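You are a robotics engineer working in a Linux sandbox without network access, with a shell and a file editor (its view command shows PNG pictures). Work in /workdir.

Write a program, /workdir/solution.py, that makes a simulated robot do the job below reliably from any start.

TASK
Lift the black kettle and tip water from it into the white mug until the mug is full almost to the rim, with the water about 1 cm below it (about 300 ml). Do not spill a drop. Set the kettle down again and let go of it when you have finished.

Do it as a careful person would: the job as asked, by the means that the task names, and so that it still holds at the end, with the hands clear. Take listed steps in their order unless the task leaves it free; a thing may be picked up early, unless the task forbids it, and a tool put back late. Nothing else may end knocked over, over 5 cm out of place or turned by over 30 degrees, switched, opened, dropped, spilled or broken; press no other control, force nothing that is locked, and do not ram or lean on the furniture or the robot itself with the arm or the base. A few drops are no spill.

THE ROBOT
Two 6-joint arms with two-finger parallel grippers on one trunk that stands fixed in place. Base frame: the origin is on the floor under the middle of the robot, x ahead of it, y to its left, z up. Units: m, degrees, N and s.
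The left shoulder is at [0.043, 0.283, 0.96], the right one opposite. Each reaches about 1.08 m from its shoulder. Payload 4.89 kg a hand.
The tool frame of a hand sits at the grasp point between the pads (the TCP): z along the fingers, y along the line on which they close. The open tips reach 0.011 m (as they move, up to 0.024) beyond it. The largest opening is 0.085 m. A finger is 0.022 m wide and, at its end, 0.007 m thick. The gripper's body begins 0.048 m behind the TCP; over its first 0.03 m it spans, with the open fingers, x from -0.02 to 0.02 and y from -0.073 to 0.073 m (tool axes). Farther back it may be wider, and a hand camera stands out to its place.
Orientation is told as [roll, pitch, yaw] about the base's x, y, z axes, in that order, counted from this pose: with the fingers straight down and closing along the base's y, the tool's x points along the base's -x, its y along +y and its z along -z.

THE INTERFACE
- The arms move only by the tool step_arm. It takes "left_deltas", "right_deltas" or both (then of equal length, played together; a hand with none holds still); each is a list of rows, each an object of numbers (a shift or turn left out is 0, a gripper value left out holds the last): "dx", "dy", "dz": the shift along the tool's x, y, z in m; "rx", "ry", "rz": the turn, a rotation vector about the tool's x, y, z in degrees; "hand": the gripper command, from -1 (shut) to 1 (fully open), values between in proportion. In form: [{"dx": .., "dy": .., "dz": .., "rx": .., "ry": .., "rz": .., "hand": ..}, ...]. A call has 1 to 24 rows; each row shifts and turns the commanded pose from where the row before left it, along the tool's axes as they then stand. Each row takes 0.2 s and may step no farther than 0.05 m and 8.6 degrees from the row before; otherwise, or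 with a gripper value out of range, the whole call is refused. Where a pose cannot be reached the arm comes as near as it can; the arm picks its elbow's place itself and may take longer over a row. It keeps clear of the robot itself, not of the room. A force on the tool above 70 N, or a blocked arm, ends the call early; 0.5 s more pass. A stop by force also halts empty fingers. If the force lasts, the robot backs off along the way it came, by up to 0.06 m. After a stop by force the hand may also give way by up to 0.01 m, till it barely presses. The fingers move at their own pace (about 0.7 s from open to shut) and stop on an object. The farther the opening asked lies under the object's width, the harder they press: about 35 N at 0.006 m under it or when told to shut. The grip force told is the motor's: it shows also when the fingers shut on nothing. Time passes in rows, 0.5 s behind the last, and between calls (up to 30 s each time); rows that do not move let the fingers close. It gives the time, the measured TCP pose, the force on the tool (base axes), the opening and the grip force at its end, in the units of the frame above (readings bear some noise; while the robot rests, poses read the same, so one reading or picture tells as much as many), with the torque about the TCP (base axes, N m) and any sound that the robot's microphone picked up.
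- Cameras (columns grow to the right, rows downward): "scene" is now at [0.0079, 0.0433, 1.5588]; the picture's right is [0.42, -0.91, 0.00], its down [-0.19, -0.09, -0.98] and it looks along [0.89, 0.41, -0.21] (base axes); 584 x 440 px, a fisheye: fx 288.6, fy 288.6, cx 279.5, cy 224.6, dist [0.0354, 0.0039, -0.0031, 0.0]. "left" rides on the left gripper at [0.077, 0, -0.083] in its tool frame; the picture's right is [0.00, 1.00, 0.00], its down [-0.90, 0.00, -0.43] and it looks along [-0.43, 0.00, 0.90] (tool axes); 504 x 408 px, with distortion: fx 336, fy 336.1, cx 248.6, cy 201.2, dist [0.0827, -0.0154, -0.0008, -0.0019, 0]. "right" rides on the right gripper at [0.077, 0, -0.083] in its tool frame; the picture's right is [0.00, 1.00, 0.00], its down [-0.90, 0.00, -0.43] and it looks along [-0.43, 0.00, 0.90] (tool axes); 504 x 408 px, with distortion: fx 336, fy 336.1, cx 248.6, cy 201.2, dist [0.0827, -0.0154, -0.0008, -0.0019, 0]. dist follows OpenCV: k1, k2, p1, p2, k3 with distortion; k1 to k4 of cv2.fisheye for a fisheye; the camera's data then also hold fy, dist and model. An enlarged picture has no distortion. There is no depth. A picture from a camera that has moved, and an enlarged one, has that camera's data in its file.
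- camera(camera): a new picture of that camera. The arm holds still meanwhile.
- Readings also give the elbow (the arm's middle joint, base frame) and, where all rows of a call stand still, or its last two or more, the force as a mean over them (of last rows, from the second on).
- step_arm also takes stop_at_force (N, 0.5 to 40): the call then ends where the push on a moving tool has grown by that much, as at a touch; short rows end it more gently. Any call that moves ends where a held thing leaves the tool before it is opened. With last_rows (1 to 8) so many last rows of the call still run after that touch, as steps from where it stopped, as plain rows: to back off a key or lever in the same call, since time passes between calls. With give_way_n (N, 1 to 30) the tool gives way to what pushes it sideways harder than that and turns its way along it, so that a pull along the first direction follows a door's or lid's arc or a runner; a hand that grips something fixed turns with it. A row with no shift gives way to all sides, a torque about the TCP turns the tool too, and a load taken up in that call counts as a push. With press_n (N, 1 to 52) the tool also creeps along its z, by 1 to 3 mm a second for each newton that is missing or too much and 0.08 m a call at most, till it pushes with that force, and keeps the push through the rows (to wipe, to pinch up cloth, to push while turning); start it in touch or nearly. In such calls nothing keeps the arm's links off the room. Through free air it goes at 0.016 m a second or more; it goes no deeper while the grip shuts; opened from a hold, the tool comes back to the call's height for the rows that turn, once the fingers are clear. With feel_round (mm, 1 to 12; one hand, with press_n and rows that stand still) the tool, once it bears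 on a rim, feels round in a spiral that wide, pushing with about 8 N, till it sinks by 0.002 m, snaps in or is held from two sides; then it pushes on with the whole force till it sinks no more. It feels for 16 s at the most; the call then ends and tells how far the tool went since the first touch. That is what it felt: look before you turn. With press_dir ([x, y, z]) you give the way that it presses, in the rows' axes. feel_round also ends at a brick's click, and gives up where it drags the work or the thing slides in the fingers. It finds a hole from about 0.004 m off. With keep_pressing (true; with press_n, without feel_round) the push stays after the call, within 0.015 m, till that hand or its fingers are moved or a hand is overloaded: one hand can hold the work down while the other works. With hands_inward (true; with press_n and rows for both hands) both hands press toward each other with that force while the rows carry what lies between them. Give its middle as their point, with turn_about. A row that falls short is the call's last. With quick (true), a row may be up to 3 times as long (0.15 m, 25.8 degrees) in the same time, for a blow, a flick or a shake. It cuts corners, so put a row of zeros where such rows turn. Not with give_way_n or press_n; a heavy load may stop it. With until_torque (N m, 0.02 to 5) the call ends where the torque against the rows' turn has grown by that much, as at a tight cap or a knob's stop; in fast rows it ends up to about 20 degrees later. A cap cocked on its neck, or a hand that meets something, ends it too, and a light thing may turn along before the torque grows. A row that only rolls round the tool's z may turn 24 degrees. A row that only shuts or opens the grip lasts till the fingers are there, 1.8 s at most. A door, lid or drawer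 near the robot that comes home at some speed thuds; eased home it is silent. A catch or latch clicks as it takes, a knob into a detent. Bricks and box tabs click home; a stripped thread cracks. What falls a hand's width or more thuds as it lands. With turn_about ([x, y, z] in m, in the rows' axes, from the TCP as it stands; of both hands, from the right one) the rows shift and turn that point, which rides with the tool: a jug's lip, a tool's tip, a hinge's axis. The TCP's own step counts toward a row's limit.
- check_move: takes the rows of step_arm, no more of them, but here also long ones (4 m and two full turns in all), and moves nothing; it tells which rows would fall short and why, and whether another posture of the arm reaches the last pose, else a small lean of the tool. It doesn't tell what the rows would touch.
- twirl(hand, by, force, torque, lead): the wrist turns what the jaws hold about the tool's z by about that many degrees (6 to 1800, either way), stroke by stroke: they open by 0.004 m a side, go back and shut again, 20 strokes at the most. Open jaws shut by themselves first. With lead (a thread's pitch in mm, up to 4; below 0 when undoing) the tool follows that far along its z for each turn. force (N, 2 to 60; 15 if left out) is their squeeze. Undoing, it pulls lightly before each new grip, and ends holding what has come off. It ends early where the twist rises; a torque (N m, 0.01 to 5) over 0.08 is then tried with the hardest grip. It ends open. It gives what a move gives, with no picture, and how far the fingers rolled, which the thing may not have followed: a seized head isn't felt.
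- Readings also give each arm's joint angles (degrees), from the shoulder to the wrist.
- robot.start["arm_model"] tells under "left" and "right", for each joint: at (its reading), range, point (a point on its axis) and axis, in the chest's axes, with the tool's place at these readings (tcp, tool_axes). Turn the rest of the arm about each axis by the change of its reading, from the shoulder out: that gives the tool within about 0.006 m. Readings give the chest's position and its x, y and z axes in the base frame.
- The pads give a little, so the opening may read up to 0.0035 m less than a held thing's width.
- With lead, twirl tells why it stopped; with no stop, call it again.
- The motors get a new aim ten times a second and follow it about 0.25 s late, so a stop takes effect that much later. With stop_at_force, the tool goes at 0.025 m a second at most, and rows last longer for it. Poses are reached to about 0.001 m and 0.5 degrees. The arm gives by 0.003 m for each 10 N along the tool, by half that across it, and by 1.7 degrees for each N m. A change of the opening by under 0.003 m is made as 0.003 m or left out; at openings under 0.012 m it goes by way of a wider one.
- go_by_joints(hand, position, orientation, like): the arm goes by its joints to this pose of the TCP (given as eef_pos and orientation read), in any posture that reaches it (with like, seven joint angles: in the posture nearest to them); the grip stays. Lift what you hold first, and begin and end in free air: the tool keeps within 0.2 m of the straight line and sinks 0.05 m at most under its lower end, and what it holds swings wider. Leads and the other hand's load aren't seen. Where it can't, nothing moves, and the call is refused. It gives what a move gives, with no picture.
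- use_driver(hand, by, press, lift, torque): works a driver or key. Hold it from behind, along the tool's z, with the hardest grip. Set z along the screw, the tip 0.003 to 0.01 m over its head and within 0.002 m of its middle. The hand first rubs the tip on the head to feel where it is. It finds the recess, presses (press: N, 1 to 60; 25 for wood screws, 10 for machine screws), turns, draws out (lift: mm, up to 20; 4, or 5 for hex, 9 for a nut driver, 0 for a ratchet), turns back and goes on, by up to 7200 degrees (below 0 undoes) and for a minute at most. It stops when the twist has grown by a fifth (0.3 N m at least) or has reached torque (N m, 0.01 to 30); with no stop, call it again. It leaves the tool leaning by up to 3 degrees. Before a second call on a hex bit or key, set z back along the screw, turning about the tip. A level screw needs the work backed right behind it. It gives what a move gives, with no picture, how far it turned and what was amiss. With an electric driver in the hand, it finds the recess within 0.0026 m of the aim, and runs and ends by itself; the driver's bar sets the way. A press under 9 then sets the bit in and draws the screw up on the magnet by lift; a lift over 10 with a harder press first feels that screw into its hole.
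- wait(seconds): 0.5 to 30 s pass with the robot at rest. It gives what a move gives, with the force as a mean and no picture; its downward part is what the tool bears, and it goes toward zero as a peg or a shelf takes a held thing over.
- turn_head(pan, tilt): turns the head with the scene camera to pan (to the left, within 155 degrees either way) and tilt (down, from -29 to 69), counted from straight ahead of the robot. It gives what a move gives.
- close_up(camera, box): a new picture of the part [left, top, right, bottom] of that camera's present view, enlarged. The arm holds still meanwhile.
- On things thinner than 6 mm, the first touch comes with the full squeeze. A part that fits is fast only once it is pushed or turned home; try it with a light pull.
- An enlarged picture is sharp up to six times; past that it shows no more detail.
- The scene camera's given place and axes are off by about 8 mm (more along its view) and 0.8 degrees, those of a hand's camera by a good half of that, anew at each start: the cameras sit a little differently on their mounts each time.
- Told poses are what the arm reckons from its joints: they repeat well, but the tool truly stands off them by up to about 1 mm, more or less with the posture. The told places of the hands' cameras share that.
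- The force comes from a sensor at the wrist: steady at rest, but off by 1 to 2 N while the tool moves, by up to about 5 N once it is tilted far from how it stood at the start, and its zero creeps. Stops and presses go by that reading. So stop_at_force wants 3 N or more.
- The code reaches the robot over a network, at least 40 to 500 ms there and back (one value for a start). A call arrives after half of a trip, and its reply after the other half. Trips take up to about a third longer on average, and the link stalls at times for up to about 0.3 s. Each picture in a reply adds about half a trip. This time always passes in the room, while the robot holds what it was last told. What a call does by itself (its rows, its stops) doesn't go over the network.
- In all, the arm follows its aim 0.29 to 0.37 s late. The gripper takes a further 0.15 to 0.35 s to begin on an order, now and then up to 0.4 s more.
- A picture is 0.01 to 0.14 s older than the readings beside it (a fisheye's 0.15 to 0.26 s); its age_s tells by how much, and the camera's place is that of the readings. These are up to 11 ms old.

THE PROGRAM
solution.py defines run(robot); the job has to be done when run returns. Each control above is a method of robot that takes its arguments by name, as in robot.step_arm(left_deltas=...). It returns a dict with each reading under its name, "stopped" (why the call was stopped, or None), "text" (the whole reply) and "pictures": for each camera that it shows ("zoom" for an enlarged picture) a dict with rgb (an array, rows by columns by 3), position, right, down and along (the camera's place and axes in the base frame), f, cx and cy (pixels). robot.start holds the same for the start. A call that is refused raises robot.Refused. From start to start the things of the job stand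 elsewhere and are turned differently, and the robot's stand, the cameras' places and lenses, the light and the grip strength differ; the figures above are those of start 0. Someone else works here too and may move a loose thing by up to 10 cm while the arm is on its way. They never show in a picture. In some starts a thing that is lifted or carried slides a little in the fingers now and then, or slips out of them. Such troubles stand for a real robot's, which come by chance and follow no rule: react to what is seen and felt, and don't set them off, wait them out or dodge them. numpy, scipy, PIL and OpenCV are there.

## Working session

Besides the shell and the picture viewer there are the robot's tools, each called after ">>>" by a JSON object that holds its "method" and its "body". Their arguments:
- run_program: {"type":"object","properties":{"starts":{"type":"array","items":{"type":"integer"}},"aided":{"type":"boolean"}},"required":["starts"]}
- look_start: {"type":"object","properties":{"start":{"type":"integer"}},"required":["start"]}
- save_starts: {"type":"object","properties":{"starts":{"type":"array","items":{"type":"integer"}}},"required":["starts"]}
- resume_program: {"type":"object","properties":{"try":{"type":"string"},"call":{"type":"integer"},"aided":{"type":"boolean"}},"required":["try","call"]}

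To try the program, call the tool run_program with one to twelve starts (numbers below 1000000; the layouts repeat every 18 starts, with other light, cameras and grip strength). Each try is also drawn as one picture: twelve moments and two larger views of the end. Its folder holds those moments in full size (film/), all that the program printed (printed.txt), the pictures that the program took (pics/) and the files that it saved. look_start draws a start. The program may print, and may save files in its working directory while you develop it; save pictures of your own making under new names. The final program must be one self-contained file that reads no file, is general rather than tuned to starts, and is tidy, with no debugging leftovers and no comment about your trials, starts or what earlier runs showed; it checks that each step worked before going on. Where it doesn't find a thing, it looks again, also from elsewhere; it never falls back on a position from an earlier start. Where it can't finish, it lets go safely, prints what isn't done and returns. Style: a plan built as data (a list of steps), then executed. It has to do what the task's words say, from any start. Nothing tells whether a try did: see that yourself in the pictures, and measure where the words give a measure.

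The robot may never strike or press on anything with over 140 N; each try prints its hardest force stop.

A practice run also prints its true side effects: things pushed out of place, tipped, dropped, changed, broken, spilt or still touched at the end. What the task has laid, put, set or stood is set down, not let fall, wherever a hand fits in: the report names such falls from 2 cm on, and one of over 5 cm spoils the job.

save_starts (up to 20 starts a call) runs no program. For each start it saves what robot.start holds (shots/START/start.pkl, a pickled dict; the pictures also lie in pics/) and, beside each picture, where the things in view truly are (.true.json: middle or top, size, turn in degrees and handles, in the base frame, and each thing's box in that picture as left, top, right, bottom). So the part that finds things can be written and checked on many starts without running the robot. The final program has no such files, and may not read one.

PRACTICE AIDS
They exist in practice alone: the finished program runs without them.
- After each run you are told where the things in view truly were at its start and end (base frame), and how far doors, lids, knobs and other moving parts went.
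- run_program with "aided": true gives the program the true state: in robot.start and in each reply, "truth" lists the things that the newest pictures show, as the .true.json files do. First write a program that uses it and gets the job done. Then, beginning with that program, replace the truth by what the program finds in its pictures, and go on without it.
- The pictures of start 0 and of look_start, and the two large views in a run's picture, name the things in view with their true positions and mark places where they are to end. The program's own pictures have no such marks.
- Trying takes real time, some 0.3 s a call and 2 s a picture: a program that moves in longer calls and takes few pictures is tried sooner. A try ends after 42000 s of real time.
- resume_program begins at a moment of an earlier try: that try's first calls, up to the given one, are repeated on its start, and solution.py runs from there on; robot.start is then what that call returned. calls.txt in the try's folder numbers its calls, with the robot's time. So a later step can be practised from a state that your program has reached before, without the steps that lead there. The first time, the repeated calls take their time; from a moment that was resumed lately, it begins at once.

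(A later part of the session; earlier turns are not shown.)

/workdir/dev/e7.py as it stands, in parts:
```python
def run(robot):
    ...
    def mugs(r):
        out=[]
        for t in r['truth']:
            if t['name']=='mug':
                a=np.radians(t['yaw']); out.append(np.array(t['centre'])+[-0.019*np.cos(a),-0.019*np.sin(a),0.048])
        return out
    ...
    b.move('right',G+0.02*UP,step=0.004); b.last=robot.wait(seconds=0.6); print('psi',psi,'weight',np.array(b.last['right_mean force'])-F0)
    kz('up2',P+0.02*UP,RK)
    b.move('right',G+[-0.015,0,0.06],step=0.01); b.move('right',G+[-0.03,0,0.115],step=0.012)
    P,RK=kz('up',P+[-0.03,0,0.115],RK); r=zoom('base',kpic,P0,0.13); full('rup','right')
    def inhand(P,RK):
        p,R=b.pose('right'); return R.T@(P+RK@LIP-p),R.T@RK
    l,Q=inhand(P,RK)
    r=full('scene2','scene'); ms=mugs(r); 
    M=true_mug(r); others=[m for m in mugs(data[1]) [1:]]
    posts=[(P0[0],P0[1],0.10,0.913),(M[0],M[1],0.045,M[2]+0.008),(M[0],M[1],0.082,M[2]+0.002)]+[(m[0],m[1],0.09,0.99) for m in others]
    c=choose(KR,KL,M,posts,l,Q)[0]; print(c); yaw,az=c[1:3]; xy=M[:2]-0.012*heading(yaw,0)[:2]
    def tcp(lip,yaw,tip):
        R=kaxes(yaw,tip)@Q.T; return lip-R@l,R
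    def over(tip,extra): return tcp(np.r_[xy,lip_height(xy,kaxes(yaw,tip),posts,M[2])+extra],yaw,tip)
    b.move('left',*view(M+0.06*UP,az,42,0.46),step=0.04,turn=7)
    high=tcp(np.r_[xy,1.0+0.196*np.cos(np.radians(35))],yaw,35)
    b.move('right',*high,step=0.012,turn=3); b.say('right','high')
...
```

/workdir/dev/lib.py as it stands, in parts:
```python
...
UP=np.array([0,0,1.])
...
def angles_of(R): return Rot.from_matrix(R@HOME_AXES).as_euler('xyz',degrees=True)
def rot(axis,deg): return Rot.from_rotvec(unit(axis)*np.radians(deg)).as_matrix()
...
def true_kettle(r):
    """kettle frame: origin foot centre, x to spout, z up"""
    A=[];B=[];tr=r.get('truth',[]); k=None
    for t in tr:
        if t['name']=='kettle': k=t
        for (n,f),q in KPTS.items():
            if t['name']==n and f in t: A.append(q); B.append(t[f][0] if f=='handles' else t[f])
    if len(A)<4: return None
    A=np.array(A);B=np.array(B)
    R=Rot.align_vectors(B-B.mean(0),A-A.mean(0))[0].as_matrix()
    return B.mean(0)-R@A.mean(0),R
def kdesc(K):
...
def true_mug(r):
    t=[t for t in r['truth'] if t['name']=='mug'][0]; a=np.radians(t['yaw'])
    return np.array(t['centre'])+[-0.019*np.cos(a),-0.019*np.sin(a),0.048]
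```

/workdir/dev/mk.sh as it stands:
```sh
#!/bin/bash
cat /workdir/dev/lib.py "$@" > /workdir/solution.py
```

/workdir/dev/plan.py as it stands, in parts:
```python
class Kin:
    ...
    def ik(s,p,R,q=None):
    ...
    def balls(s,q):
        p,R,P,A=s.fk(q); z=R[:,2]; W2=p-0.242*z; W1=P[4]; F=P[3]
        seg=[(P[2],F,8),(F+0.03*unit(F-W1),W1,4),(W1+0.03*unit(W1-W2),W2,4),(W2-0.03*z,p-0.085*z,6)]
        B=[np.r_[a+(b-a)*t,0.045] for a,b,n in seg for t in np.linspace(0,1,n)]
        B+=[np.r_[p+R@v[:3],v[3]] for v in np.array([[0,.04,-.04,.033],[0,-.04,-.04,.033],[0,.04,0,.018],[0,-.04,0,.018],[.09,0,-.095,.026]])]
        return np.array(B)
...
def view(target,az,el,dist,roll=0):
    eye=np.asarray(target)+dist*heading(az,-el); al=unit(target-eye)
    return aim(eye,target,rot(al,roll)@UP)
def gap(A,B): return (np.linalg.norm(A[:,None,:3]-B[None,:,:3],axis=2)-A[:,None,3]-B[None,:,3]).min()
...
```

```bash
cd /workdir/dev && python3 - <<'EOF'
s=open('lib.py').read()
s=s.replace("    if len(A)<4: return None\n","""    if len(A)<4:
        if k is None: return None
        R=rot(UP,k['yaw']+180)@rot([0,1,0],k['tilt']); return np.array(k['centre'])-R@[-0.031,0,0.098],R
""")
open('lib.py','w').write(s)
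s=open('e7.py').read()
s=s.replace("M=true_mug(r); others=[m for m in mugs(data[1]) [1:]]","M=true_mug(r); others=[m for d in data for m in mugs(d) if np.linalg.norm(m-M)>0.105 and m[1]<M[1]] or [np.array([P0[0]-0.22,M[1]-0.19,0])]; others=np.unique(np.round(others,2),axis=0)")
open('e7.py','w').write(s)
EOF
./mk.sh plan.py e7.py
```

```text
(no output)
```

>>> {"method": "run_program", "body": {"starts": [1], "aided": true}}

```text
start 1: the program ran to its end; ended at 86 s after 68 calls; force stops 0; side effects: none; picture: runs/010_start1/film.png
truly, at the start (base frame, m): kettle middle [1.03, 0.077, 0.994], turned -90.0 degrees; mug middle [0.792, 0.141, 0.927], turned 17.0 degrees; microwave power dial middle [0.62, 0.397, 1.074], turned to 180.0 degrees (shut 0.0, open 180.0); microwave timer dial middle [0.62, 0.397, 0.977], turned to -0.0 degrees (shut 0.0, open 300.0)
truly, at the end (base frame, m): kettle middle [1.029, 0.076, 0.994], turned -84.0 degrees; mug middle [0.792, 0.141, 0.927], turned 17.0 degrees; kettle lid middle [1.027, 0.104, 1.095], turned to -0.0 degrees (shut 0.0, open 82.0); kettle switch middle [0.935, 0.043, 0.918], turned to 0.0 degrees (shut 0.0, open 14.0); kettle base middle [1.03, 0.108, 0.891], turned -90.0 degrees; kettle plug middle [1.218, -0.08, 1.02], turned -90.0 degrees; microwave power dial middle [0.62, 0.397, 1.074], turned to 180.0 degrees (shut 0.0, open 180.0); mug middle [0.856, -0.24, 0.927], turned 40.0 degrees; kettle base cord middle [1.177, -0.018, 0.903]; microwave timer dial middle [0.62, 0.397, 0.977], turned to -0.0 degrees (shut 0.0, open 300.0); tea tin middle [1.162, -0.099, 1.416], turned -92.0 degrees; microwave plug middle [1.218, 0.29, 1.02], turned -90.0 degrees; worktop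 joint sample middle [0.976, -0.443, 0.906], turned -90.0 degrees; microwave cord middle [1.126, 0.343, 0.903]
truly, parts that move: microwave power dial turns from 0 (shut) to 180 (open) degrees: 180 at the start, 180 to 180 on the way, 180 at the end; microwave timer dial turns from 0 (shut) to 300 (open) degrees: -0 at the start, -0 to -0 on the way, -0 at the end; kettle switch turns from 0 (shut) to 14 (open) degrees: 0 at the start, 0 to 0 on the way, 0 at the end; kettle lid turns from 0 (shut) to 82 (open) degrees: -0 at the start, -0 to -0 on the way, -0 at the end; microwave door turns from 0 (shut) to 100 (open) degrees: 0 at the start, 0 to 0 on the way, 0 at the end; microwave turntable turns from 0 (shut) to 90 (open) degrees: 0 at the start, 0 to 0 on the way, 0 at the end
1079 0.896 ] yaw 89.9 tip 0.0 roll 0.1 lip [1.0304 0.186  1.0919] 0.0472 0.1 [-0.4, 0.3, 0.8]
shut 34.9 foot [1.034  0.1073 0.8968] yaw 91.6 tip -0.3 roll 0.4 lip [1.0332 0.1842 1.0932] 0.0276 32.0 [-1.1, 0.5, 0.5]
psi 10 weight [  0.39  -0.31 -13.75]
up2 39.0 foot [1.0101 0.1046 0.9179] yaw 95.8 tip -0.2 roll 6.1 lip [1.0228 0.1836 1.113 ] 0.028 31.9 [0.0, 0.1, -13.4]
up 43.6 foot [0.9804 0.1043 1.0135] yaw 95.6 tip -0.1 roll 5.9 lip [0.9928 0.1837 1.2086] 0.028 31.8 [-0.1, 0.4, -13.8]
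(np.float64(5.4), 130, 140, np.float64(0.092), array([0.076, 0.028, 0.015, 0.01 , 0.01 ]))
high t 51.2 p [ 0.899  -0.0201  1.2365] err [ 0.0002 -0.0006 -0.0004] rerr [ 0.31 -0.05 -0.15] q [13.5, 38.7, 0.0, 59.8, 166.1, 76.0, -44.2] F [0.9, -0.9, -12.9] T [-0.5, -0.28, 0.23] w 0.0268 29.0
52 t 54.5 p [0.8787 0.0039 1.167 ] err [-0.0005  0.0001 -0.001 ] rerr [ 0.07  0.22 -0.13] q [17.8, 41.2, 0.0, 68.7, 182.0, 85.4, -57.7] F [0.1, -0.1, -11.9] T [-0.11, 0.22, 0.17] w 0.026 26.5
gap 0.16867743726886048
p0k 56.7 foot [ 0.9017 -0.0235  0.9773] yaw 130.7 tip 48.8 roll 2.1 lip [0.7774 0.1318 1.0476] 0.026 26.5 [0.0, -0.1, -12.6]
gap 0.2277915094694058
p1k 59.6 foot [ 0.9018 -0.0232  0.9772] yaw 130.5 tip 48.8 roll 1.8 lip [0.7776 0.132  1.0476] 0.026 26.0 [0.6, -0.1, -12.9]
back t 69.3 p [ 1.0118 -0.0116  1.162 ] err [-0.0002 -0.0005 -0.0006] rerr [-0.69 -0.04  0.08] q [18.2, 63.8, 0.0, 23.5, 153.7, 100.3, -0.7] F [-1.0, -0.5, -13.1] T [-1.14, -0.11, 0.22] w 0.0272 30.1
back 71.3 foot [0.9919 0.0933 1.0029] yaw 97.7 tip 4.6 roll 3.9 lip [0.9926 0.1878 1.1915] 0.0272 29.5 [-0.8, -0.7, -13.1]
hover t 75.7 p [ 1.0347 -0.012   1.0654] err [-0.0006 -0.0004 -0.0008] rerr [-0.42 -0.05  0.17] q [18.0, 72.3, 0.0, 23.2, 165.8, 101.1, 3.6] F [-0.2, -0.1, -12.7] T [-1.29, 0.02, 0.12] w 0.0276 31.4
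hover 75.7 foot [1.0182 0.1005 0.9114] yaw 97.5 tip 2.2 roll 2.7 lip [1.0162 0.1863 1.1041] 0.0276 31.4 [-0.2, -0.1, -12.7]
STOPPED stopped in row 11 (right hand): the force on the tool changed by as much as was asked; the commanded pose now lies on the row's line, as far along as the tool got
down t 80.3 p [ 1.0332 -0.0128  1.0447] err [0. 0. 0.] rerr [0. 0. 0.] q [18.3, 74.4, 0.0, 24.0, 171.7, 102.8, 6.8] F [-0.6, -0.3, -5.3] T [-1.01, 0.06, 0.13] w 0.028 31.8
down 80.3 foot [1.0257 0.1079 0.8968] yaw 95.7 tip -0.5 roll 0.4 lip [1.0194 0.184  1.0934] 0.028 31.8 [-0.6, -0.3, -5.3]
end 85.4 foot [1.0262 0.1074 0.8961] yaw 95.5 tip -0.0 roll -0.1 lip [1.0185 0.1849 1.0921] 0.0472 0.2 [0.2, 0.1, 0.6]
```

```bash
cd /workdir/dev && cat > quiet.py <<'EOF'
import builtins
def print(*a,**k):
    with open('log.txt','a') as f: builtins.print(*a,file=f)
EOF
./mk.sh quiet.py plan.py e7.py
```

```text
(no output)
```

>>> {"method": "run_program", "body": {"starts": [20,22,24,26,27,30,31,32,36], "aided": true}}

```text
start 20: the program ran to its end; ended at 80 s after 68 calls; force stops 0; side effects: none; picture: runs/011_start20/film.png
truly, at the start (base frame, m): kettle middle [1.03, 0.027, 0.994], turned -90.0 degrees; mug middle [0.775, 0.016, 0.927], turned -55.0 degrees; microwave power dial middle [0.62, 0.347, 1.074], turned to 180.0 degrees (shut 0.0, open 180.0)
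truly, at the end (base frame, m): kettle middle [1.031, 0.025, 0.994], turned -84.0 degrees; mug middle [0.775, 0.016, 0.927], turned -55.0 degrees; kettle lid middle [1.029, 0.053, 1.095], turned to -0.0 degrees (shut 0.0, open 82.0); kettle switch middle [0.937, -0.008, 0.918], turned to 0.0 degrees (shut 0.0, open 14.0); kettle base middle [1.03, 0.058, 0.891], turned -90.0 degrees; mug middle [0.81, -0.176, 0.927], turned 40.0 degrees; microwave power dial middle [0.62, 0.347, 1.074], turned to 180.0 degrees (shut 0.0, open 180.0); kettle plug middle [1.218, -0.13, 1.02], turned -90.0 degrees; kettle base cord middle [1.177, -0.068, 0.903]; microwave timer dial middle [0.62, 0.347, 0.977], turned to -0.0 degrees (shut 0.0, open 300.0); worktop joint sample middle [0.93, -0.379, 0.906], turned -90.0 degrees; tea tin middle [1.162, -0.149, 1.416], turned -92.0 degrees; microwave plug middle [1.218, 0.24, 1.02], turned -90.0 degrees; microwave cord middle [1.126, 0.293, 0.903]
truly, parts that move: microwave power dial turns from 0 (shut) to 180 (open) degrees: 180 at the start, 180 to 180 on the way, 180 at the end; microwave timer dial turns from 0 (shut) to 300 (open) degrees: -0 at the start, -0 to -0 on the way, -0 at the end; microwave door turns from 0 (shut) to 100 (open) degrees: 0 at the start, 0 to 0 on the way, 0 at the end; kettle switch turns from 0 (shut) to 14 (open) degrees: 0 at the start, 0 to 0 on the way, 0 at the end; kettle lid turns from 0 (shut) to 82 (open) degrees: -0 at the start, -0 to -0 on the way, -0 at the end; worktop joint sample loose half slides from 0 (shut) to 6 (open) mm: -0 at the start, -0 to -0 on the way, -0 at the end

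start 22: the program crashed; ended at 22 s after 17 calls; force stops 0; side effects: none; picture: runs/011_start22/film.png
truly, at the start (base frame, m): kettle middle [0.98, 0.027, 0.994], turned -90.0 degrees; mug middle [0.671, 0.091, 0.927], turned 48.0 degrees; microwave power dial middle [0.57, 0.347, 1.074], turned to 180.0 degrees (shut 0.0, open 180.0); microwave timer dial middle [0.57, 0.347, 0.977], turned to -0.0 degrees (shut 0.0, open 300.0)
truly, at the end (base frame, m): kettle middle [0.98, 0.027, 0.994], turned -90.0 degrees; mug middle [0.671, 0.091, 0.927], turned 48.0 degrees; kettle lid middle [0.981, 0.055, 1.095], turned to -0.0 degrees (shut 0.0, open 82.0); microwave power dial middle [0.57, 0.347, 1.074], turned to 180.0 degrees (shut 0.0, open 180.0); microwave timer dial middle [0.57, 0.347, 0.977], turned to -0.0 degrees (shut 0.0, open 300.0); kettle switch middle [0.883, 0.003, 0.918], turned to 0.0 degrees (shut 0.0, open 14.0); kettle base middle [0.98, 0.058, 0.891], turned -90.0 degrees; microwave plug middle [1.168, 0.24, 1.02], turned -90.0 degrees; microwave cord middle [1.076, 0.293, 0.903]; microwave door middle [0.598, 0.576, 1.021], turned to 0.0 degrees (shut 0.0, open 100.0); mug middle [0.76, -0.107, 0.927], turned 40.0 degrees
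truly, parts that move: microwave power dial turns from 0 (shut) to 180 (open) degrees: 180 at the start, 180 to 180 on the way, 180 at the end; microwave timer dial turns from 0 (shut) to 300 (open) degrees: -0 at the start, -0 to -0 on the way, -0 at the end; microwave door turns from 0 (shut) to 100 (open) degrees: 0 at the start, 0 to 0 on the way, 0 at the end; kettle lid turns from 0 (shut) to 82 (open) degrees: -0 at the start, -0 to -0 on the way, -0 at the end; kettle switch turns from 0 (shut) to 14 (open) degrees: 0 at the start, 0 to 0 on the way, 0 at the end
Traceback (most recent call last):
  File "solution.py", line 185, in run
    zoom(f'v{i}m',pic,M,0.075)
    ~~~~^^^^^^^^^^^^^^^^^^^^^^
  File "solution.py", line 169, in zoom
    return rec(tag,robot.close_up(camera=cam,box=[int(max(0,c[0]-h)),int(max(0,c[1]-h)),int(min(W,c[0]+h)),int(min(H,c[1]+h))]))
                   ~~~~~~~~~~~~~~^^^^^^^^^^^^^^^^^^^^^^^^^^^^^^^^^^^^^^^^^^^^^^^^^^^^^^^^^^^^^^^^^^^^^^^^^^^^^^^^^^^^^^^^^^^^^^
Refused: -22 is not a number from 0 to 504

start 24: the program ran to its end; ended at 78 s after 68 calls; force stops 0; side effects: none; picture: runs/011_start24/film.png
truly, at the start (base frame, m): kettle middle [0.98, 0.027, 0.994], turned -90.0 degrees; mug middle [0.823, -0.024, 0.927], turned -74.0 degrees; microwave power dial middle [0.57, 0.347, 1.074], turned to 180.0 degrees (shut 0.0, open 180.0); microwave timer dial middle [0.57, 0.347, 0.977], turned to -0.0 degrees (shut 0.0, open 300.0)
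truly, at the end (base frame, m): kettle middle [0.971, 0.026, 1.012], turned -87.0 degrees; mug middle [0.81, -0.018, 0.927], turned -77.0 degrees; kettle switch middle [0.855, -0.002, 0.975], turned to -0.0 degrees (shut 0.0, open 14.0); kettle lid middle [1.007, 0.05, 1.107], turned to -0.0 degrees (shut 0.0, open 82.0); kettle base middle [0.98, 0.058, 0.891], turned -90.0 degrees; microwave power dial middle [0.57, 0.347, 1.074], turned to 180.0 degrees (shut 0.0, open 180.0); kettle plug middle [1.168, -0.13, 1.02], turned -90.0 degrees; kettle base cord middle [1.127, -0.068, 0.903]; mug middle [0.79, -0.29, 0.927], turned 40.0 degrees; microwave timer dial middle [0.57, 0.347, 0.977], turned to -0.0 degrees (shut 0.0, open 300.0); microwave plug middle [1.168, 0.24, 1.02], turned -90.0 degrees; microwave cord middle [1.076, 0.293, 0.903]; tea tin middle [1.112, -0.149, 1.416], turned -92.0 degrees; worktop joint sample middle [0.909, -0.493, 0.906], turned -90.0 degrees
truly, parts that move: microwave power dial turns from 0 (shut) to 180 (open) degrees: 180 at the start, 180 to 180 on the way, 180 at the end; microwave timer dial turns from 0 (shut) to 300 (open) degrees: -0 at the start, -0 to -0 on the way, -0 at the end; microwave door turns from 0 (shut) to 100 (open) degrees: 0 at the start, 0 to 0 on the way, 0 at the end; kettle lid turns from 0 (shut) to 82 (open) degrees: -0 at the start, -0 to -0 on the way, -0 at the end; kettle switch turns from 0 (shut) to 14 (open) degrees: 0 at the start, 0 to 0 on the way, -0 at the end

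start 26: the program crashed; ended at 24 s after 17 calls; force stops 0; side effects: none; picture: runs/011_start26/film.png
truly, at the start (base frame, m): kettle middle [0.98, 0.027, 0.994], turned -90.0 degrees; mug middle [0.651, 0.0, 0.927], turned -32.0 degrees; microwave power dial middle [0.57, 0.347, 1.074], turned to 180.0 degrees (shut 0.0, open 180.0); microwave timer dial middle [0.57, 0.347, 0.977], turned to -0.0 degrees (shut 0.0, open 300.0)
truly, at the end (base frame, m): kettle middle [0.98, 0.027, 0.994], turned -90.0 degrees; mug middle [0.651, 0.0, 0.927], turned -32.0 degrees; kettle lid middle [0.981, 0.055, 1.095], turned to -0.0 degrees (shut 0.0, open 82.0); microwave power dial middle [0.57, 0.347, 1.074], turned to 180.0 degrees (shut 0.0, open 180.0); microwave timer dial middle [0.57, 0.347, 0.977], turned to -0.0 degrees (shut 0.0, open 300.0); kettle switch middle [0.883, 0.003, 0.918], turned to 0.0 degrees (shut 0.0, open 14.0); kettle base middle [0.98, 0.058, 0.891], turned -90.0 degrees; microwave plug middle [1.168, 0.24, 1.02], turned -90.0 degrees; microwave cord middle [1.076, 0.293, 0.903]; microwave door middle [0.598, 0.576, 1.021], turned to 0.0 degrees (shut 0.0, open 100.0)
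truly, parts that move: microwave power dial turns from 0 (shut) to 180 (open) degrees: 180 at the start, 180 to 180 on the way, 180 at the end; microwave timer dial turns from 0 (shut) to 300 (open) degrees: -0 at the start, -0 to -0 on the way, -0 at the end; microwave door turns from 0 (shut) to 100 (open) degrees: 0 at the start, 0 to 0 on the way, 0 at the end; kettle switch turns from 0 (shut) to 14 (open) degrees: 0 at the start, 0 to 0 on the way, 0 at the end; kettle lid turns from 0 (shut) to 82 (open) degrees: -0 at the start, -0 to -0 on the way, -0 at the end
Traceback (most recent call last):
  File "solution.py", line 185, in run
    zoom(f'v{i}m',pic,M,0.075)
    ~~~~^^^^^^^^^^^^^^^^^^^^^^
  File "solution.py", line 169, in zoom
    return rec(tag,robot.close_up(camera=cam,box=[int(max(0,c[0]-h)),int(max(0,c[1]-h)),int(min(W,c[0]+h)),int(min(H,c[1]+h))]))
                   ~~~~~~~~~~~~~~^^^^^^^^^^^^^^^^^^^^^^^^^^^^^^^^^^^^^^^^^^^^^^^^^^^^^^^^^^^^^^^^^^^^^^^^^^^^^^^^^^^^^^^^^^^^^^
Refused: -89 is not a number from 0 to 504

start 27: the program ran to its end; ended at 98 s after 68 calls; force stops 0; side effects: none; picture: runs/011_start27/film.png
truly, at the start (base frame, m): kettle middle [0.98, 0.077, 0.994], turned -90.0 degrees; mug middle [0.728, 0.058, 0.927], turned 133.0 degrees; microwave power dial middle [0.57, 0.397, 1.074], turned to 180.0 degrees (shut 0.0, open 180.0); microwave timer dial middle [0.57, 0.397, 0.977], turned to -0.0 degrees (shut 0.0, open 300.0); mug middle [0.677, -0.24, 0.927], turned 40.0 degrees; mug middle [0.636, -0.37, 0.927], turned 80.0 degrees
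truly, at the end (base frame, m): kettle middle [0.982, 0.077, 0.994], turned -84.0 degrees; mug middle [0.728, 0.058, 0.927], turned 133.0 degrees; kettle lid middle [0.98, 0.105, 1.095], turned to -0.0 degrees (shut 0.0, open 82.0); kettle switch middle [0.888, 0.043, 0.918], turned to 0.0 degrees (shut 0.0, open 14.0); kettle base middle [0.98, 0.108, 0.891], turned -90.0 degrees; microwave power dial middle [0.57, 0.397, 1.074], turned to 180.0 degrees (shut 0.0, open 180.0); kettle plug middle [1.168, -0.08, 1.02], turned -90.0 degrees; kettle base cord middle [1.127, -0.018, 0.903]; microwave timer dial middle [0.57, 0.397, 0.977], turned to -0.0 degrees (shut 0.0, open 300.0); tea tin middle [1.112, -0.099, 1.416], turned -92.0 degrees; microwave plug middle [1.168, 0.29, 1.02], turned -90.0 degrees; microwave cord middle [1.076, 0.343, 0.903]; lid middle [1.112, -0.099, 1.467], turned -92.0 degrees
truly, parts that move: microwave power dial turns from 0 (shut) to 180 (open) degrees: 180 at the start, 180 to 180 on the way, 180 at the end; microwave timer dial turns from 0 (shut) to 300 (open) degrees: -0 at the start, -0 to -0 on the way, -0 at the end; microwave door turns from 0 (shut) to 100 (open) degrees: 0 at the start, 0 to 0 on the way, 0 at the end; kettle switch turns from 0 (shut) to 14 (open) degrees: 0 at the start, 0 to 0 on the way, 0 at the end; kettle lid turns from 0 (shut) to 82 (open) degrees: -0 at the start, -0 to -0 on the way, -0 at the end; microwave turntable turns from 0 (shut) to 90 (open) degrees: 0 at the start, 0 to 0 on the way, 0 at the end

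start 30: the program crashed; ended at 18 s after 17 calls; force stops 0; side effects: none; picture: runs/011_start30/film.png
truly, at the start (base frame, m): kettle middle [1.03, 0.077, 0.994], turned -90.0 degrees; mug middle [0.688, 0.048, 0.927], turned -153.0 degrees; microwave power dial middle [0.62, 0.397, 1.074], turned to 180.0 degrees (shut 0.0, open 180.0)
truly, at the end (base frame, m): kettle middle [1.03, 0.077, 0.994], turned -90.0 degrees; mug middle [0.688, 0.048, 0.927], turned -153.0 degrees; kettle lid middle [1.031, 0.105, 1.095], turned to -0.0 degrees (shut 0.0, open 82.0); microwave power dial middle [0.62, 0.397, 1.074], turned to 180.0 degrees (shut 0.0, open 180.0); microwave timer dial middle [0.62, 0.397, 0.977], turned to -0.0 degrees (shut 0.0, open 300.0); kettle switch middle [0.933, 0.053, 0.918], turned to 0.0 degrees (shut 0.0, open 14.0); kettle base middle [1.03, 0.108, 0.891], turned -90.0 degrees; microwave plug middle [1.218, 0.29, 1.02], turned -90.0 degrees; microwave cord middle [1.126, 0.343, 0.903]; microwave door middle [0.648, 0.626, 1.021], turned to 0.0 degrees (shut 0.0, open 100.0)
truly, parts that move: microwave power dial turns from 0 (shut) to 180 (open) degrees: 180 at the start, 180 to 180 on the way, 180 at the end; microwave timer dial turns from 0 (shut) to 300 (open) degrees: -0 at the start, -0 to -0 on the way, -0 at the end; kettle lid turns from 0 (shut) to 82 (open) degrees: -0 at the start, -0 to -0 on the way, -0 at the end; kettle switch turns from 0 (shut) to 14 (open) degrees: 0 at the start, 0 to 0 on the way, 0 at the end; microwave turntable turns from 0 (shut) to 90 (open) degrees: 0 at the start, 0 to 0 on the way, 0 at the end; microwave door turns from 0 (shut) to 100 (open) degrees: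 0 at the start, 0 to 0 on the way, 0 at the end
Traceback (most recent call last):
  File "solution.py", line 185, in run
    zoom(f'v{i}m',pic,M,0.075)
    ~~~~^^^^^^^^^^^^^^^^^^^^^^
  File "solution.py", line 169, in zoom
    return rec(tag,robot.close_up(camera=cam,box=[int(max(0,c[0]-h)),int(max(0,c[1]-h)),int(min(W,c[0]+h)),int(min(H,c[1]+h))]))
                   ~~~~~~~~~~~~~~^^^^^^^^^^^^^^^^^^^^^^^^^^^^^^^^^^^^^^^^^^^^^^^^^^^^^^^^^^^^^^^^^^^^^^^^^^^^^^^^^^^^^^^^^^^^^^
Refused: -49 is not a number from 0 to 504

start 31: the program ran to its end; ended at 77 s after 68 calls; force stops 0; side effects: kettle is still touched; picture: runs/011_start31/film.png
truly, at the start (base frame, m): kettle middle [1.03, -0.023, 0.994], turned -90.0 degrees; mug middle [0.819, -0.048, 0.927], turned -156.0 degrees; microwave power dial middle [0.62, 0.296, 1.074], turned to 180.0 degrees (shut 0.0, open 180.0); microwave timer dial middle [0.62, 0.296, 0.977], turned to -0.0 degrees (shut 0.0, open 300.0)
truly, at the end (base frame, m): kettle middle [1.016, -0.06, 1.07], turned -90.0 degrees; mug middle [0.819, -0.048, 0.927], turned -156.0 degrees; kettle lid middle [1.024, 0.016, 1.141], turned to -0.0 degrees (shut 0.0, open 82.0); kettle switch middle [0.914, -0.115, 1.023], turned to -0.0 degrees (shut 0.0, open 14.0); kettle plug middle [1.218, -0.18, 1.02], turned -90.0 degrees; kettle base middle [1.03, 0.008, 0.891], turned -90.0 degrees; kettle base cord middle [1.177, -0.118, 0.903]; tea tin middle [1.162, -0.199, 1.416], turned -92.0 degrees; mug middle [0.81, -0.224, 0.927], turned 40.0 degrees; lid middle [1.162, -0.199, 1.467], turned -92.0 degrees; microwave power dial middle [0.62, 0.296, 1.074], turned to 180.0 degrees (shut 0.0, open 180.0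); tea tin middle [1.171, -0.335, 1.416], turned -94.0 degrees; microwave plug middle [1.218, 0.19, 1.02], turned -90.0 degrees; worktop joint sample middle [0.93, -0.428, 0.906], turned -90.0 degrees; microwave timer dial middle [0.62, 0.296, 0.977], turned to -0.0 degrees (shut 0.0, open 300.0); lid middle [1.171, -0.335, 1.467], turned -94.0 degrees
truly, parts that move: microwave power dial turns from 0 (shut) to 180 (open) degrees: 180 at the start, 180 to 180 on the way, 180 at the end; microwave timer dial turns from 0 (shut) to 300 (open) degrees: -0 at the start, -0 to -0 on the way, -0 at the end; microwave door turns from 0 (shut) to 100 (open) degrees: 0 at the start, 0 to 0 on the way, 0 at the end; kettle lid turns from 0 (shut) to 82 (open) degrees: -0 at the start, -0 to -0 on the way, -0 at the end; kettle switch turns from 0 (shut) to 14 (open) degrees: 0 at the start, 0 to 0 on the way, -0 at the end; worktop joint sample loose half slides from 0 (shut) to 6 (open) mm: -0 at the start, -0 to -0 on the way, -0 at the end

start 32: the program ran to its end; ended at 104 s after 68 calls; force stops 0; side effects: none; picture: runs/011_start32/film.png
truly, at the start (base frame, m): kettle middle [0.98, 0.077, 0.994], turned -90.0 degrees; mug middle [0.725, -0.074, 0.927], turned 157.0 degrees; microwave power dial middle [0.57, 0.397, 1.074], turned to 180.0 degrees (shut 0.0, open 180.0); microwave timer dial middle [0.57, 0.397, 0.977], turned to -0.0 degrees (shut 0.0, open 300.0)
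truly, at the end (base frame, m): kettle middle [0.98, 0.075, 0.994], turned -84.0 degrees; mug middle [0.725, -0.074, 0.927], turned 157.0 degrees; kettle lid middle [0.978, 0.103, 1.095], turned to -0.0 degrees (shut 0.0, open 82.0); kettle switch middle [0.887, 0.041, 0.918], turned to 0.0 degrees (shut 0.0, open 14.0); kettle base middle [0.98, 0.108, 0.891], turned -90.0 degrees; kettle plug middle [1.168, -0.08, 1.02], turned -90.0 degrees; microwave power dial middle [0.57, 0.397, 1.074], turned to 180.0 degrees (shut 0.0, open 180.0); kettle base cord middle [1.127, -0.018, 0.903]; mug middle [0.792, -0.24, 0.927], turned 40.0 degrees; microwave timer dial middle [0.57, 0.397, 0.977], turned to -0.0 degrees (shut 0.0, open 300.0); tea tin middle [1.112, -0.099, 1.416], turned -92.0 degrees; microwave plug middle [1.168, 0.29, 1.02], turned -90.0 degrees; worktop joint sample middle [0.911, -0.443, 0.906], turned -90.0 degrees; microwave cord middle [1.076, 0.343, 0.903]
truly, parts that move: microwave power dial turns from 0 (shut) to 180 (open) degrees: 180 at the start, 180 to 180 on the way, 180 at the end; microwave timer dial turns from 0 (shut) to 300 (open) degrees: -0 at the start, -0 to -0 on the way, -0 at the end; microwave door turns from 0 (shut) to 100 (open) degrees: 0 at the start, 0 to 0 on the way, 0 at the end; kettle switch turns from 0 (shut) to 14 (open) degrees: 0 at the start, 0 to 0 on the way, 0 at the end; kettle lid turns from 0 (shut) to 82 (open) degrees: -0 at the start, -0 to -0 on the way, -0 at the end; lunch box lid turns from 0 (shut) to 105 (open) degrees: -0 at the start, -0 to -0 on the way, -0 at the end

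start 36: the program ran to its end; ended at 94 s after 68 calls; force stops 0; side effects: none; picture: runs/011_start36/film.png
truly, at the start (base frame, m): kettle middle [0.98, 0.077, 0.994], turned -90.0 degrees; mug middle [0.831, 0.112, 0.927], turned 82.0 degrees; microwave power dial middle [0.57, 0.397, 1.074], turned to 180.0 degrees (shut 0.0, open 180.0); microwave timer dial middle [0.57, 0.397, 0.977], turned to -0.0 degrees (shut 0.0, open 300.0)
truly, at the end (base frame, m): kettle middle [0.982, 0.077, 0.994], turned -85.0 degrees; mug middle [0.831, 0.112, 0.927], turned 82.0 degrees; kettle lid middle [0.98, 0.104, 1.095], turned to -0.0 degrees (shut 0.0, open 82.0); kettle switch middle [0.889, 0.044, 0.918], turned to 0.0 degrees (shut 0.0, open 14.0); mug middle [0.76, -0.099, 0.927], turned 40.0 degrees; kettle base middle [0.98, 0.108, 0.891], turned -90.0 degrees; microwave power dial middle [0.57, 0.397, 1.074], turned to 180.0 degrees (shut 0.0, open 180.0); kettle plug middle [1.168, -0.08, 1.02], turned -90.0 degrees; kettle base cord middle [1.127, -0.018, 0.903]; worktop joint sample middle [0.88, -0.302, 0.906], turned -90.0 degrees; mug middle [0.72, -0.229, 0.927], turned 80.0 degrees; microwave timer dial middle [0.57, 0.397, 0.977], turned to -0.0 degrees (shut 0.0, open 300.0); tea tin middle [1.112, -0.099, 1.416], turned -92.0 degrees; microwave plug middle [1.168, 0.29, 1.02], turned -90.0 degrees; microwave cord middle [1.076, 0.343, 0.903]
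truly, parts that move: microwave power dial turns from 0 (shut) to 180 (open) degrees: 180 at the start, 180 to 180 on the way, 180 at the end; microwave timer dial turns from 0 (shut) to 300 (open) degrees: -0 at the start, -0 to -0 on the way, -0 at the end; microwave door turns from 0 (shut) to 100 (open) degrees: 0 at the start, 0 to 0 on the way, 0 at the end; kettle lid turns from 0 (shut) to 82 (open) degrees: -0 at the start, -0 to -0 on the way, -0 at the end; kettle switch turns from 0 (shut) to 14 (open) degrees: 0 at the start, 0 to 0 on the way, 0 at the end; worktop joint sample loose half slides from 0 (shut) to 6 (open) mm: -0 at the start, -0 to -0 on the way, -0 at the end
```

```bash
cd /workdir; for s in 24 31 20 27 32 36; do echo == $s; grep -E '^(psi|shut|up|p0k|back [0-9]|hover [0-9]|down [0-9]|end|\()' runs/011_start$s/log.txt | sed -e 's/np.float64//g' -e 's/lip \[[^]]*\]//' | cut -c1-130; done
```

```text
== 24
shut 31.1 foot [0.9834 0.0552 0.8962] yaw 94.1 tip -0.1 roll -0.0  0.0269 34.9 [-2.0, -3.2, 1.1]
psi 0 weight [  0.11   0.14 -14.23]
up2 34.4 foot [0.9748 0.0588 0.9204] yaw 96.1 tip -1.7 roll 1.8  0.0272 34.4 [-0.6, -1.6, -12.8]
up 38.7 foot [0.9434 0.0581 1.0152] yaw 96.3 tip -1.4 roll 2.1  0.0272 34.8 [0.0, -1.6, -13.0]
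((5.4), 130, 140, (0.088), array([0.076, 0.028, 0.015, 0.01 , 0.01 ]))
p0k 50.5 foot [ 0.9423 -0.161   0.9779] yaw 130.5 tip 47.7 roll 2.1  0.025 34.4 [0.1, -2.4, -13.6]
back 63.2 foot [0.9528 0.0501 1.0066] yaw 96.1 tip 2.5 roll 1.0  0.025 34.8 [-0.7, -1.8, -12.6]
hover 67.2 foot [0.9352 0.0607 0.9345] yaw 98.4 tip -4.1 roll 15.8  0.023 34.8 [3.7, -2.9, -3.8]
down 73.8 foot [0.9326 0.0627 0.9239] yaw 93.2 tip -4.3 roll 22.3  0.024 35.3 [0.7, -3.3, -3.9]
end 77.8 foot [0.9335 0.0618 0.9229] yaw 93.5 tip -4.0 roll 21.5  0.0474 0.1 [0.2, -1.9, 1.4]
== 31
shut 33.3 foot [1.0328 0.0052 0.8962] yaw 93.3 tip -0.2 roll 0.1  0.0267 34.9 [-3.0, -2.7, -2.8]
psi 0 weight [  0.51  -0.28 -13.89]
up2 37.0 foot [1.0234 0.0088 0.9205] yaw 95.3 tip -1.7 roll 2.4  0.0273 34.5 [-0.4, -1.0, -16.2]
up 41.6 foot [0.9931 0.0089 1.0154] yaw 95.4 tip -1.6 roll 2.5  0.0273 34.7 [-0.5, -1.1, -16.8]
((5.4), 130, 140, (0.088), array([0.137, 0.033, 0.015, 0.01 , 0.01 ]))
p0k 53.8 foot [ 0.9611 -0.1958  0.9818] yaw 130.9 tip 48.0 roll 2.2  0.0251 34.8 [-0.4, -1.8, -16.8]
back 67.5 foot [1.0035 0.0009 1.0071] yaw 95.9 tip 2.3 roll 0.8  0.0251 34.6 [-0.4, -0.9, -16.1]
hover 69.8 foot [1.0054 0.0006 1.0026] yaw 95.7 tip 2.4 roll 0.8  0.0251 35.2 [-0.6, -0.8, -16.1]
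down 73.9 foot [1.0054 0.0006 1.0026] yaw 95.7 tip 2.4 roll 0.8  0.0251 35.2 [-0.7, -0.6, -16.4]
end 77.1 foot [ 1.0097 -0.0837  0.9698] yaw 89.2 tip 31.2 roll 3.6  0.0443 6.9 [-1.0, -0.3, -16.2]
== 20
shut 34.8 foot [1.0333 0.0556 0.8959] yaw 94.1 tip 0.2 roll -0.0  0.0273 27.6 [2.0, -0.3, 0.2]
psi 0 weight [ -0.29  -0.42 -13.73]
up2 38.2 foot [1.0238 0.0528 0.9162] yaw 96.1 tip 0.8 roll 2.0  0.0284 27.4 [2.4, 1.0, -14.1]
up 41.6 foot [0.9934 0.0488 1.0083] yaw 96.7 tip 2.2 roll 2.2  0.0293 27.7 [2.0, 0.4, -13.3]
((6.4), 150, 160, (0.087), array([0.076, 0.028, 0.015, 0.01 , 0.01 ]))
p0k 54.4 foot [ 0.9298 -0.0658  0.9766] yaw 149.5 tip 45.6 roll 0.8  0.0244 27.1 [4.0, 0.3, -12.2]
back 68.3 foot [1.0015 0.0413 1.0006] yaw 96.7 tip 6.1 roll 1.2  0.0268 27.4 [2.2, 0.6, -13.1]
hover 72.2 foot [1.0253 0.0514 0.9123] yaw 96.2 tip 2.2 roll 0.9  0.0279 28.0 [2.7, 0.3, -14.3]
down 76.4 foot [1.0274 0.0577 0.8966] yaw 95.6 tip -0.4 roll 0.2  0.0279 27.7 [2.5, 0.7, -8.5]
end 80.4 foot [1.0283 0.0559 0.8959] yaw 95.4 tip 0.1 roll 0.0  0.0464 0.0 [3.3, 0.7, -0.4]
== 27
shut 40.3 foot [0.9851 0.1066 0.8968] yaw 94.2 tip -0.5 roll 0.4  0.0264 43.9 [-0.6, -2.5, 1.7]
psi 0 weight [ -0.39  -0.04 -13.31]
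up2 44.9 foot [0.9837 0.1127 0.922 ] yaw 94.6 tip -2.8 roll 0.5  0.0264 43.7 [0.3, 0.1, -12.5]
up 50.2 foot [0.9526 0.1128 1.0184] yaw 94.7 tip -2.6 roll 0.8  0.0264 43.3 [0.3, -0.8, -13.1]
((5.4), 130, 140, (0.085), array([0.076, 0.028, 0.015, 0.01 , 0.01 ]))
p0k 65.0 foot [ 0.8677 -0.112   0.9786] yaw 130.0 tip 48.2 roll 1.5  0.0248 43.7 [-0.8, 0.5, -12.2]
back 81.5 foot [0.9532 0.1    1.0064] yaw 96.2 tip 3.0 roll 0.9  0.0244 44.2 [0.3, -0.4, -13.0]
hover 86.8 foot [0.9787 0.1084 0.9172] yaw 95.0 tip -0.1 roll 0.1  0.0244 43.7 [0.2, -0.4, -11.8]
down 92.0 foot [0.9789 0.1092 0.8966] yaw 95.3 tip -0.5 roll -0.2  0.0244 43.9 [1.5, -0.7, -7.9]
end 97.5 foot [0.9791 0.1075 0.8959] yaw 95.6 tip 0.2 roll -0.0  0.0468 0.0 [0.3, -0.2, 1.4]
== 32
shut 41.5 foot [0.9836 0.1048 0.8959] yaw 94.5 tip 0.1 roll -0.1  0.0276 22.4 [-3.6, -3.0, 1.0]
psi 0 weight [  0.7    0.36 -13.44]
up2 46.9 foot [0.973  0.088  0.9075] yaw 97.6 tip 6.2 roll 2.6  0.0312 22.5 [-1.0, -1.1, -12.7]
up 51.2 foot [0.9418 0.0864 1.0021] yaw 97.8 tip 6.6 roll 2.9  0.0316 22.5 [-0.8, -1.3, -13.3]
((6.9), 160, 170, (0.088), array([0.111, 0.029, 0.015, 0.01 , 0.01 ]))
p0k 67.2 foot [ 0.9101 -0.1408  0.9819] yaw 158.6 tip 41.2 roll 0.0  0.0232 23.0 [0.5, -2.9, -12.3]
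back 86.8 foot [0.9483 0.0778 0.9933] yaw 97.9 tip 10.9 roll 1.9  0.0288 23.1 [-0.5, -1.7, -13.1]
hover 92.0 foot [0.972  0.0993 0.9105] yaw 96.6 tip 3.2 roll 1.9  0.0308 23.1 [-1.7, -1.8, -12.2]
down 97.7 foot [0.9751 0.1074 0.8968] yaw 96.0 tip -0.4 roll 0.5  0.0312 22.9 [-1.1, -1.6, -8.0]
end 103.0 foot [0.9772 0.1061 0.896 ] yaw 96.0 tip 0.0 roll -0.1  0.0468 0.0 [-0.4, -2.1, 1.5]
== 36
shut 39.8 foot [0.9839 0.1063 0.896 ] yaw 94.2 tip -0.0 roll -0.0  0.0273 29.5 [-0.1, -0.2, 1.6]
psi 0 weight [  0.61   0.13 -14.39]
up2 44.4 foot [0.9747 0.1067 0.9185] yaw 96.2 tip -0.6 roll 1.9  0.0276 29.6 [1.7, 0.4, -11.3]
up 49.5 foot [0.9439 0.1056 1.0135] yaw 96.3 tip -0.1 roll 2.1  0.0279 29.8 [2.2, 0.9, -11.1]
((5.4), 130, 140, (0.088), array([0.084, 0.028, 0.015, 0.01 , 0.01 ]))
p0k 63.2 foot [ 0.9536 -0.062   0.9779] yaw 130.6 tip 47.7 roll 2.1  0.0249 29.6 [1.7, 2.3, -9.5]
back 78.8 foot [0.9528 0.1014 1.0072] yaw 96.2 tip 2.2 roll 0.7  0.0255 29.5 [1.5, 0.1, -10.7]
hover 83.8 foot [0.976  0.1002 0.9101] yaw 96.4 tip 3.2 roll 1.0  0.0273 29.7 [1.8, 0.2, -10.3]
down 88.9 foot [0.979  0.1089 0.8964] yaw 94.6 tip -0.3 roll 0.0  0.0273 29.9 [1.6, 0.4, -6.5]
end 94.0 foot [0.9803 0.1076 0.896 ] yaw 95.2 tip 0.1 roll -0.2  0.0468 0.0 [2.0, 0.9, 2.7]
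```

```bash
cd /workdir; grep -E '^(high|52|back t|hover t|down t|STOP)' runs/011_start31/log.txt | cut -c1-250; python3 - <<'EOF'
import pickle,cv2,numpy as np
from PIL import Image
ims=[]
for s,tags in ((24,['back','hover']),(31,['back','end'])):
    D={d['tag']:d for d in pickle.load(open(f'runs/011_start{s}/data.pkl','rb'))}
    for t in tags: ims.append(cv2.resize(cv2.imdecode(D[t]['pic']['png'],1)[::-1,::-1],(378,306)))
Image.fromarray(np.hstack(ims)).save('pics/a.png')
EOF
```

```text
high t 48.6 p [ 0.9589 -0.1957  1.2378] err [0.0007 0.     0.0002] rerr [ 0.87  0.22 -0.15] q [1.3, 38.7, 0.0, 61.6, 170.7, 73.3, -43.6] F [0.6, -2.0, -17.3] T [-0.38, -0.83, 0.24] w 0.0259 34.6
52 t 51.7 p [ 0.9389 -0.1714  1.1724] err [ 0.0004  0.0009 -0.0002] rerr [ 0.42  0.36 -0.08] q [4.8, 41.3, 0.0, 71.6, 190.5, 80.4, -56.5] F [-0.4, -2.0, -17.4] T [0.0, -0.59, 0.27] w 0.0251 34.8
back t 65.9 p [ 1.0097 -0.1114  1.1626] err [-0.0006  0.0004 -0.0006] rerr [-0.15  0.41 -0.18] q [14.2, 55.9, 0.0, 36.9, 155.7, 106.1, 2.3] F [-1.3, -0.8, -16.2] T [-1.36, -0.45, 0.14] w 0.0251 34.7
hover t 69.8 p [ 1.0116 -0.1115  1.1589] err [-0.0215 -0.0006  0.0917] rerr [-2.4   0.57  0.96] q [14.1, 56.3, 0.0, 36.8, 156.2, 105.9, 2.5] F [-0.6, -0.8, -16.1] T [-1.42, -0.41, 0.09] w 0.0251 35.2
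down t 73.9 p [ 1.0116 -0.1115  1.159 ] err [-0.0216 -0.0007  0.1197] rerr [-2.49  0.53  0.8 ] q [14.1, 56.3, 0.0, 36.8, 156.2, 106.0, 2.5] F [-0.7, -0.6, -16.4] T [-1.44, -0.47, 0.07] w 0.0251 35.2
```

View /workdir/pics/a.png

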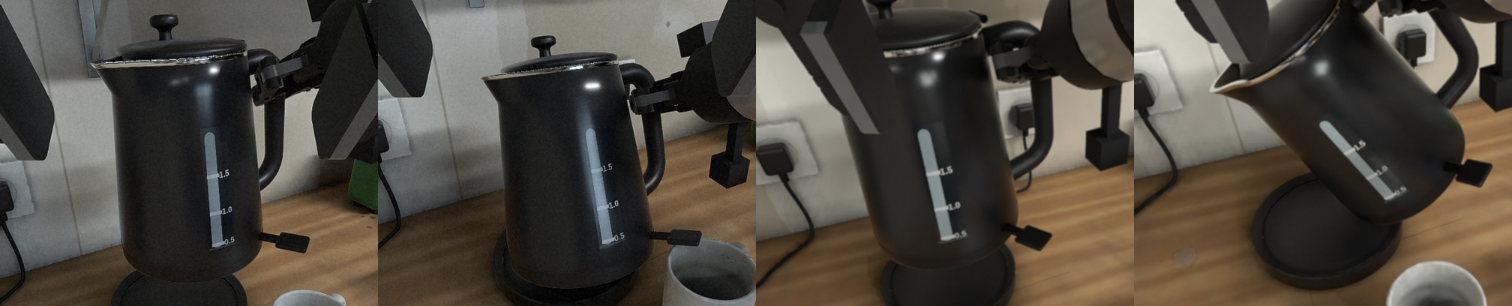

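```bash
cd /workdir/dev; cat > dat.py <<'EOF'
import pickle,cv2,glob,numpy as np
def load(run):
    f=glob.glob(f'/workdir/runs/{run}/data.pkl')[0]; D={}
    for d in pickle.load(open(f,'rb')):
        d['pic']['rgb']=cv2.imdecode(d['pic'].pop('png'),1); D[d['tag']]=d
    return D
RUNS=['010_start1']+[f'011_start{s}' for s in (20,22,24,26,27,30,31,32,36)]
def sheet(ims,cols,name='/workdir/pics/a.png'):
    from PIL import Image
    h=max(i.shape[0] for i in ims); w=max(i.shape[1] for i in ims)
    W=np.zeros((h*((len(ims)+cols-1)//cols),w*min(cols,len(ims)),3),np.uint8)
    for k,i in enumerate(ims): W[k//cols*h:k//cols*h+i.shape[0],k%cols*w:k%cols*w+i.shape[1]]=i
    Image.fromarray(W).save(name)
EOF
python3 - <<'EOF'
exec(open('lib.py').read()); exec(open('plan.py').read())
from dat import *
D=load('011_start31'); st=pickle.load(open('../shots/13/start.pkl','rb')); KR=Kin(st,'right'); KL=Kin(st,'left')
for t in ('v4','p1','b','hover'):
    r=D[t]['read']; ql=np.array(r['left_joint angles'])[KL.k]; qr=np.array(r['right_joint angles'])[KR.k]
    print(t,r['left_eef_pos'],r['left_orientation'],ql,'gap',gap(KL.balls(ql),KR.balls(qr)).round(3))
p,R=view(np.array([1.03,0.008,0.996]),165,30,0.45); print(p,angles_of(R),KL.ik(p,R))
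sheet([cv2.resize(load(r)['scenez']['pic']['rgb'],None,fx=0.6,fy=0.6,interpolation=cv2.INTER_AREA) for r in RUNS[:8]],4)
EOF
```

```text
v4 [0.7923, -0.0011, 1.211] [0.4, -28.0, -18.8] [ 21.2  35.7  43.6 107.3  91.6   2.1] gap 0.426
p1 [0.7389, -0.0101, 1.2113] [-2.7, -13.4, -43.0] [ 20.4  40.5  28.   79.9  82.4 -22.1] gap 0.12
b [0.7774, 0.0046, 1.2294] [0.3, -25.7, -23.1] [ 20.5  34.6  41.4 101.8  89.2  -2.3] gap -0.003
hover [0.7773, 0.0047, 1.2295] [0.4, -25.8, -23.0] [ 20.6  34.5  41.6 102.   89.4  -2.1] gap -0.004
[0.7603 0.0803 1.1962] [  0.     -34.4701 -15.    ] [ 16.1781  21.5497  70.8056 126.8108  90.6711   0.973 ]
```

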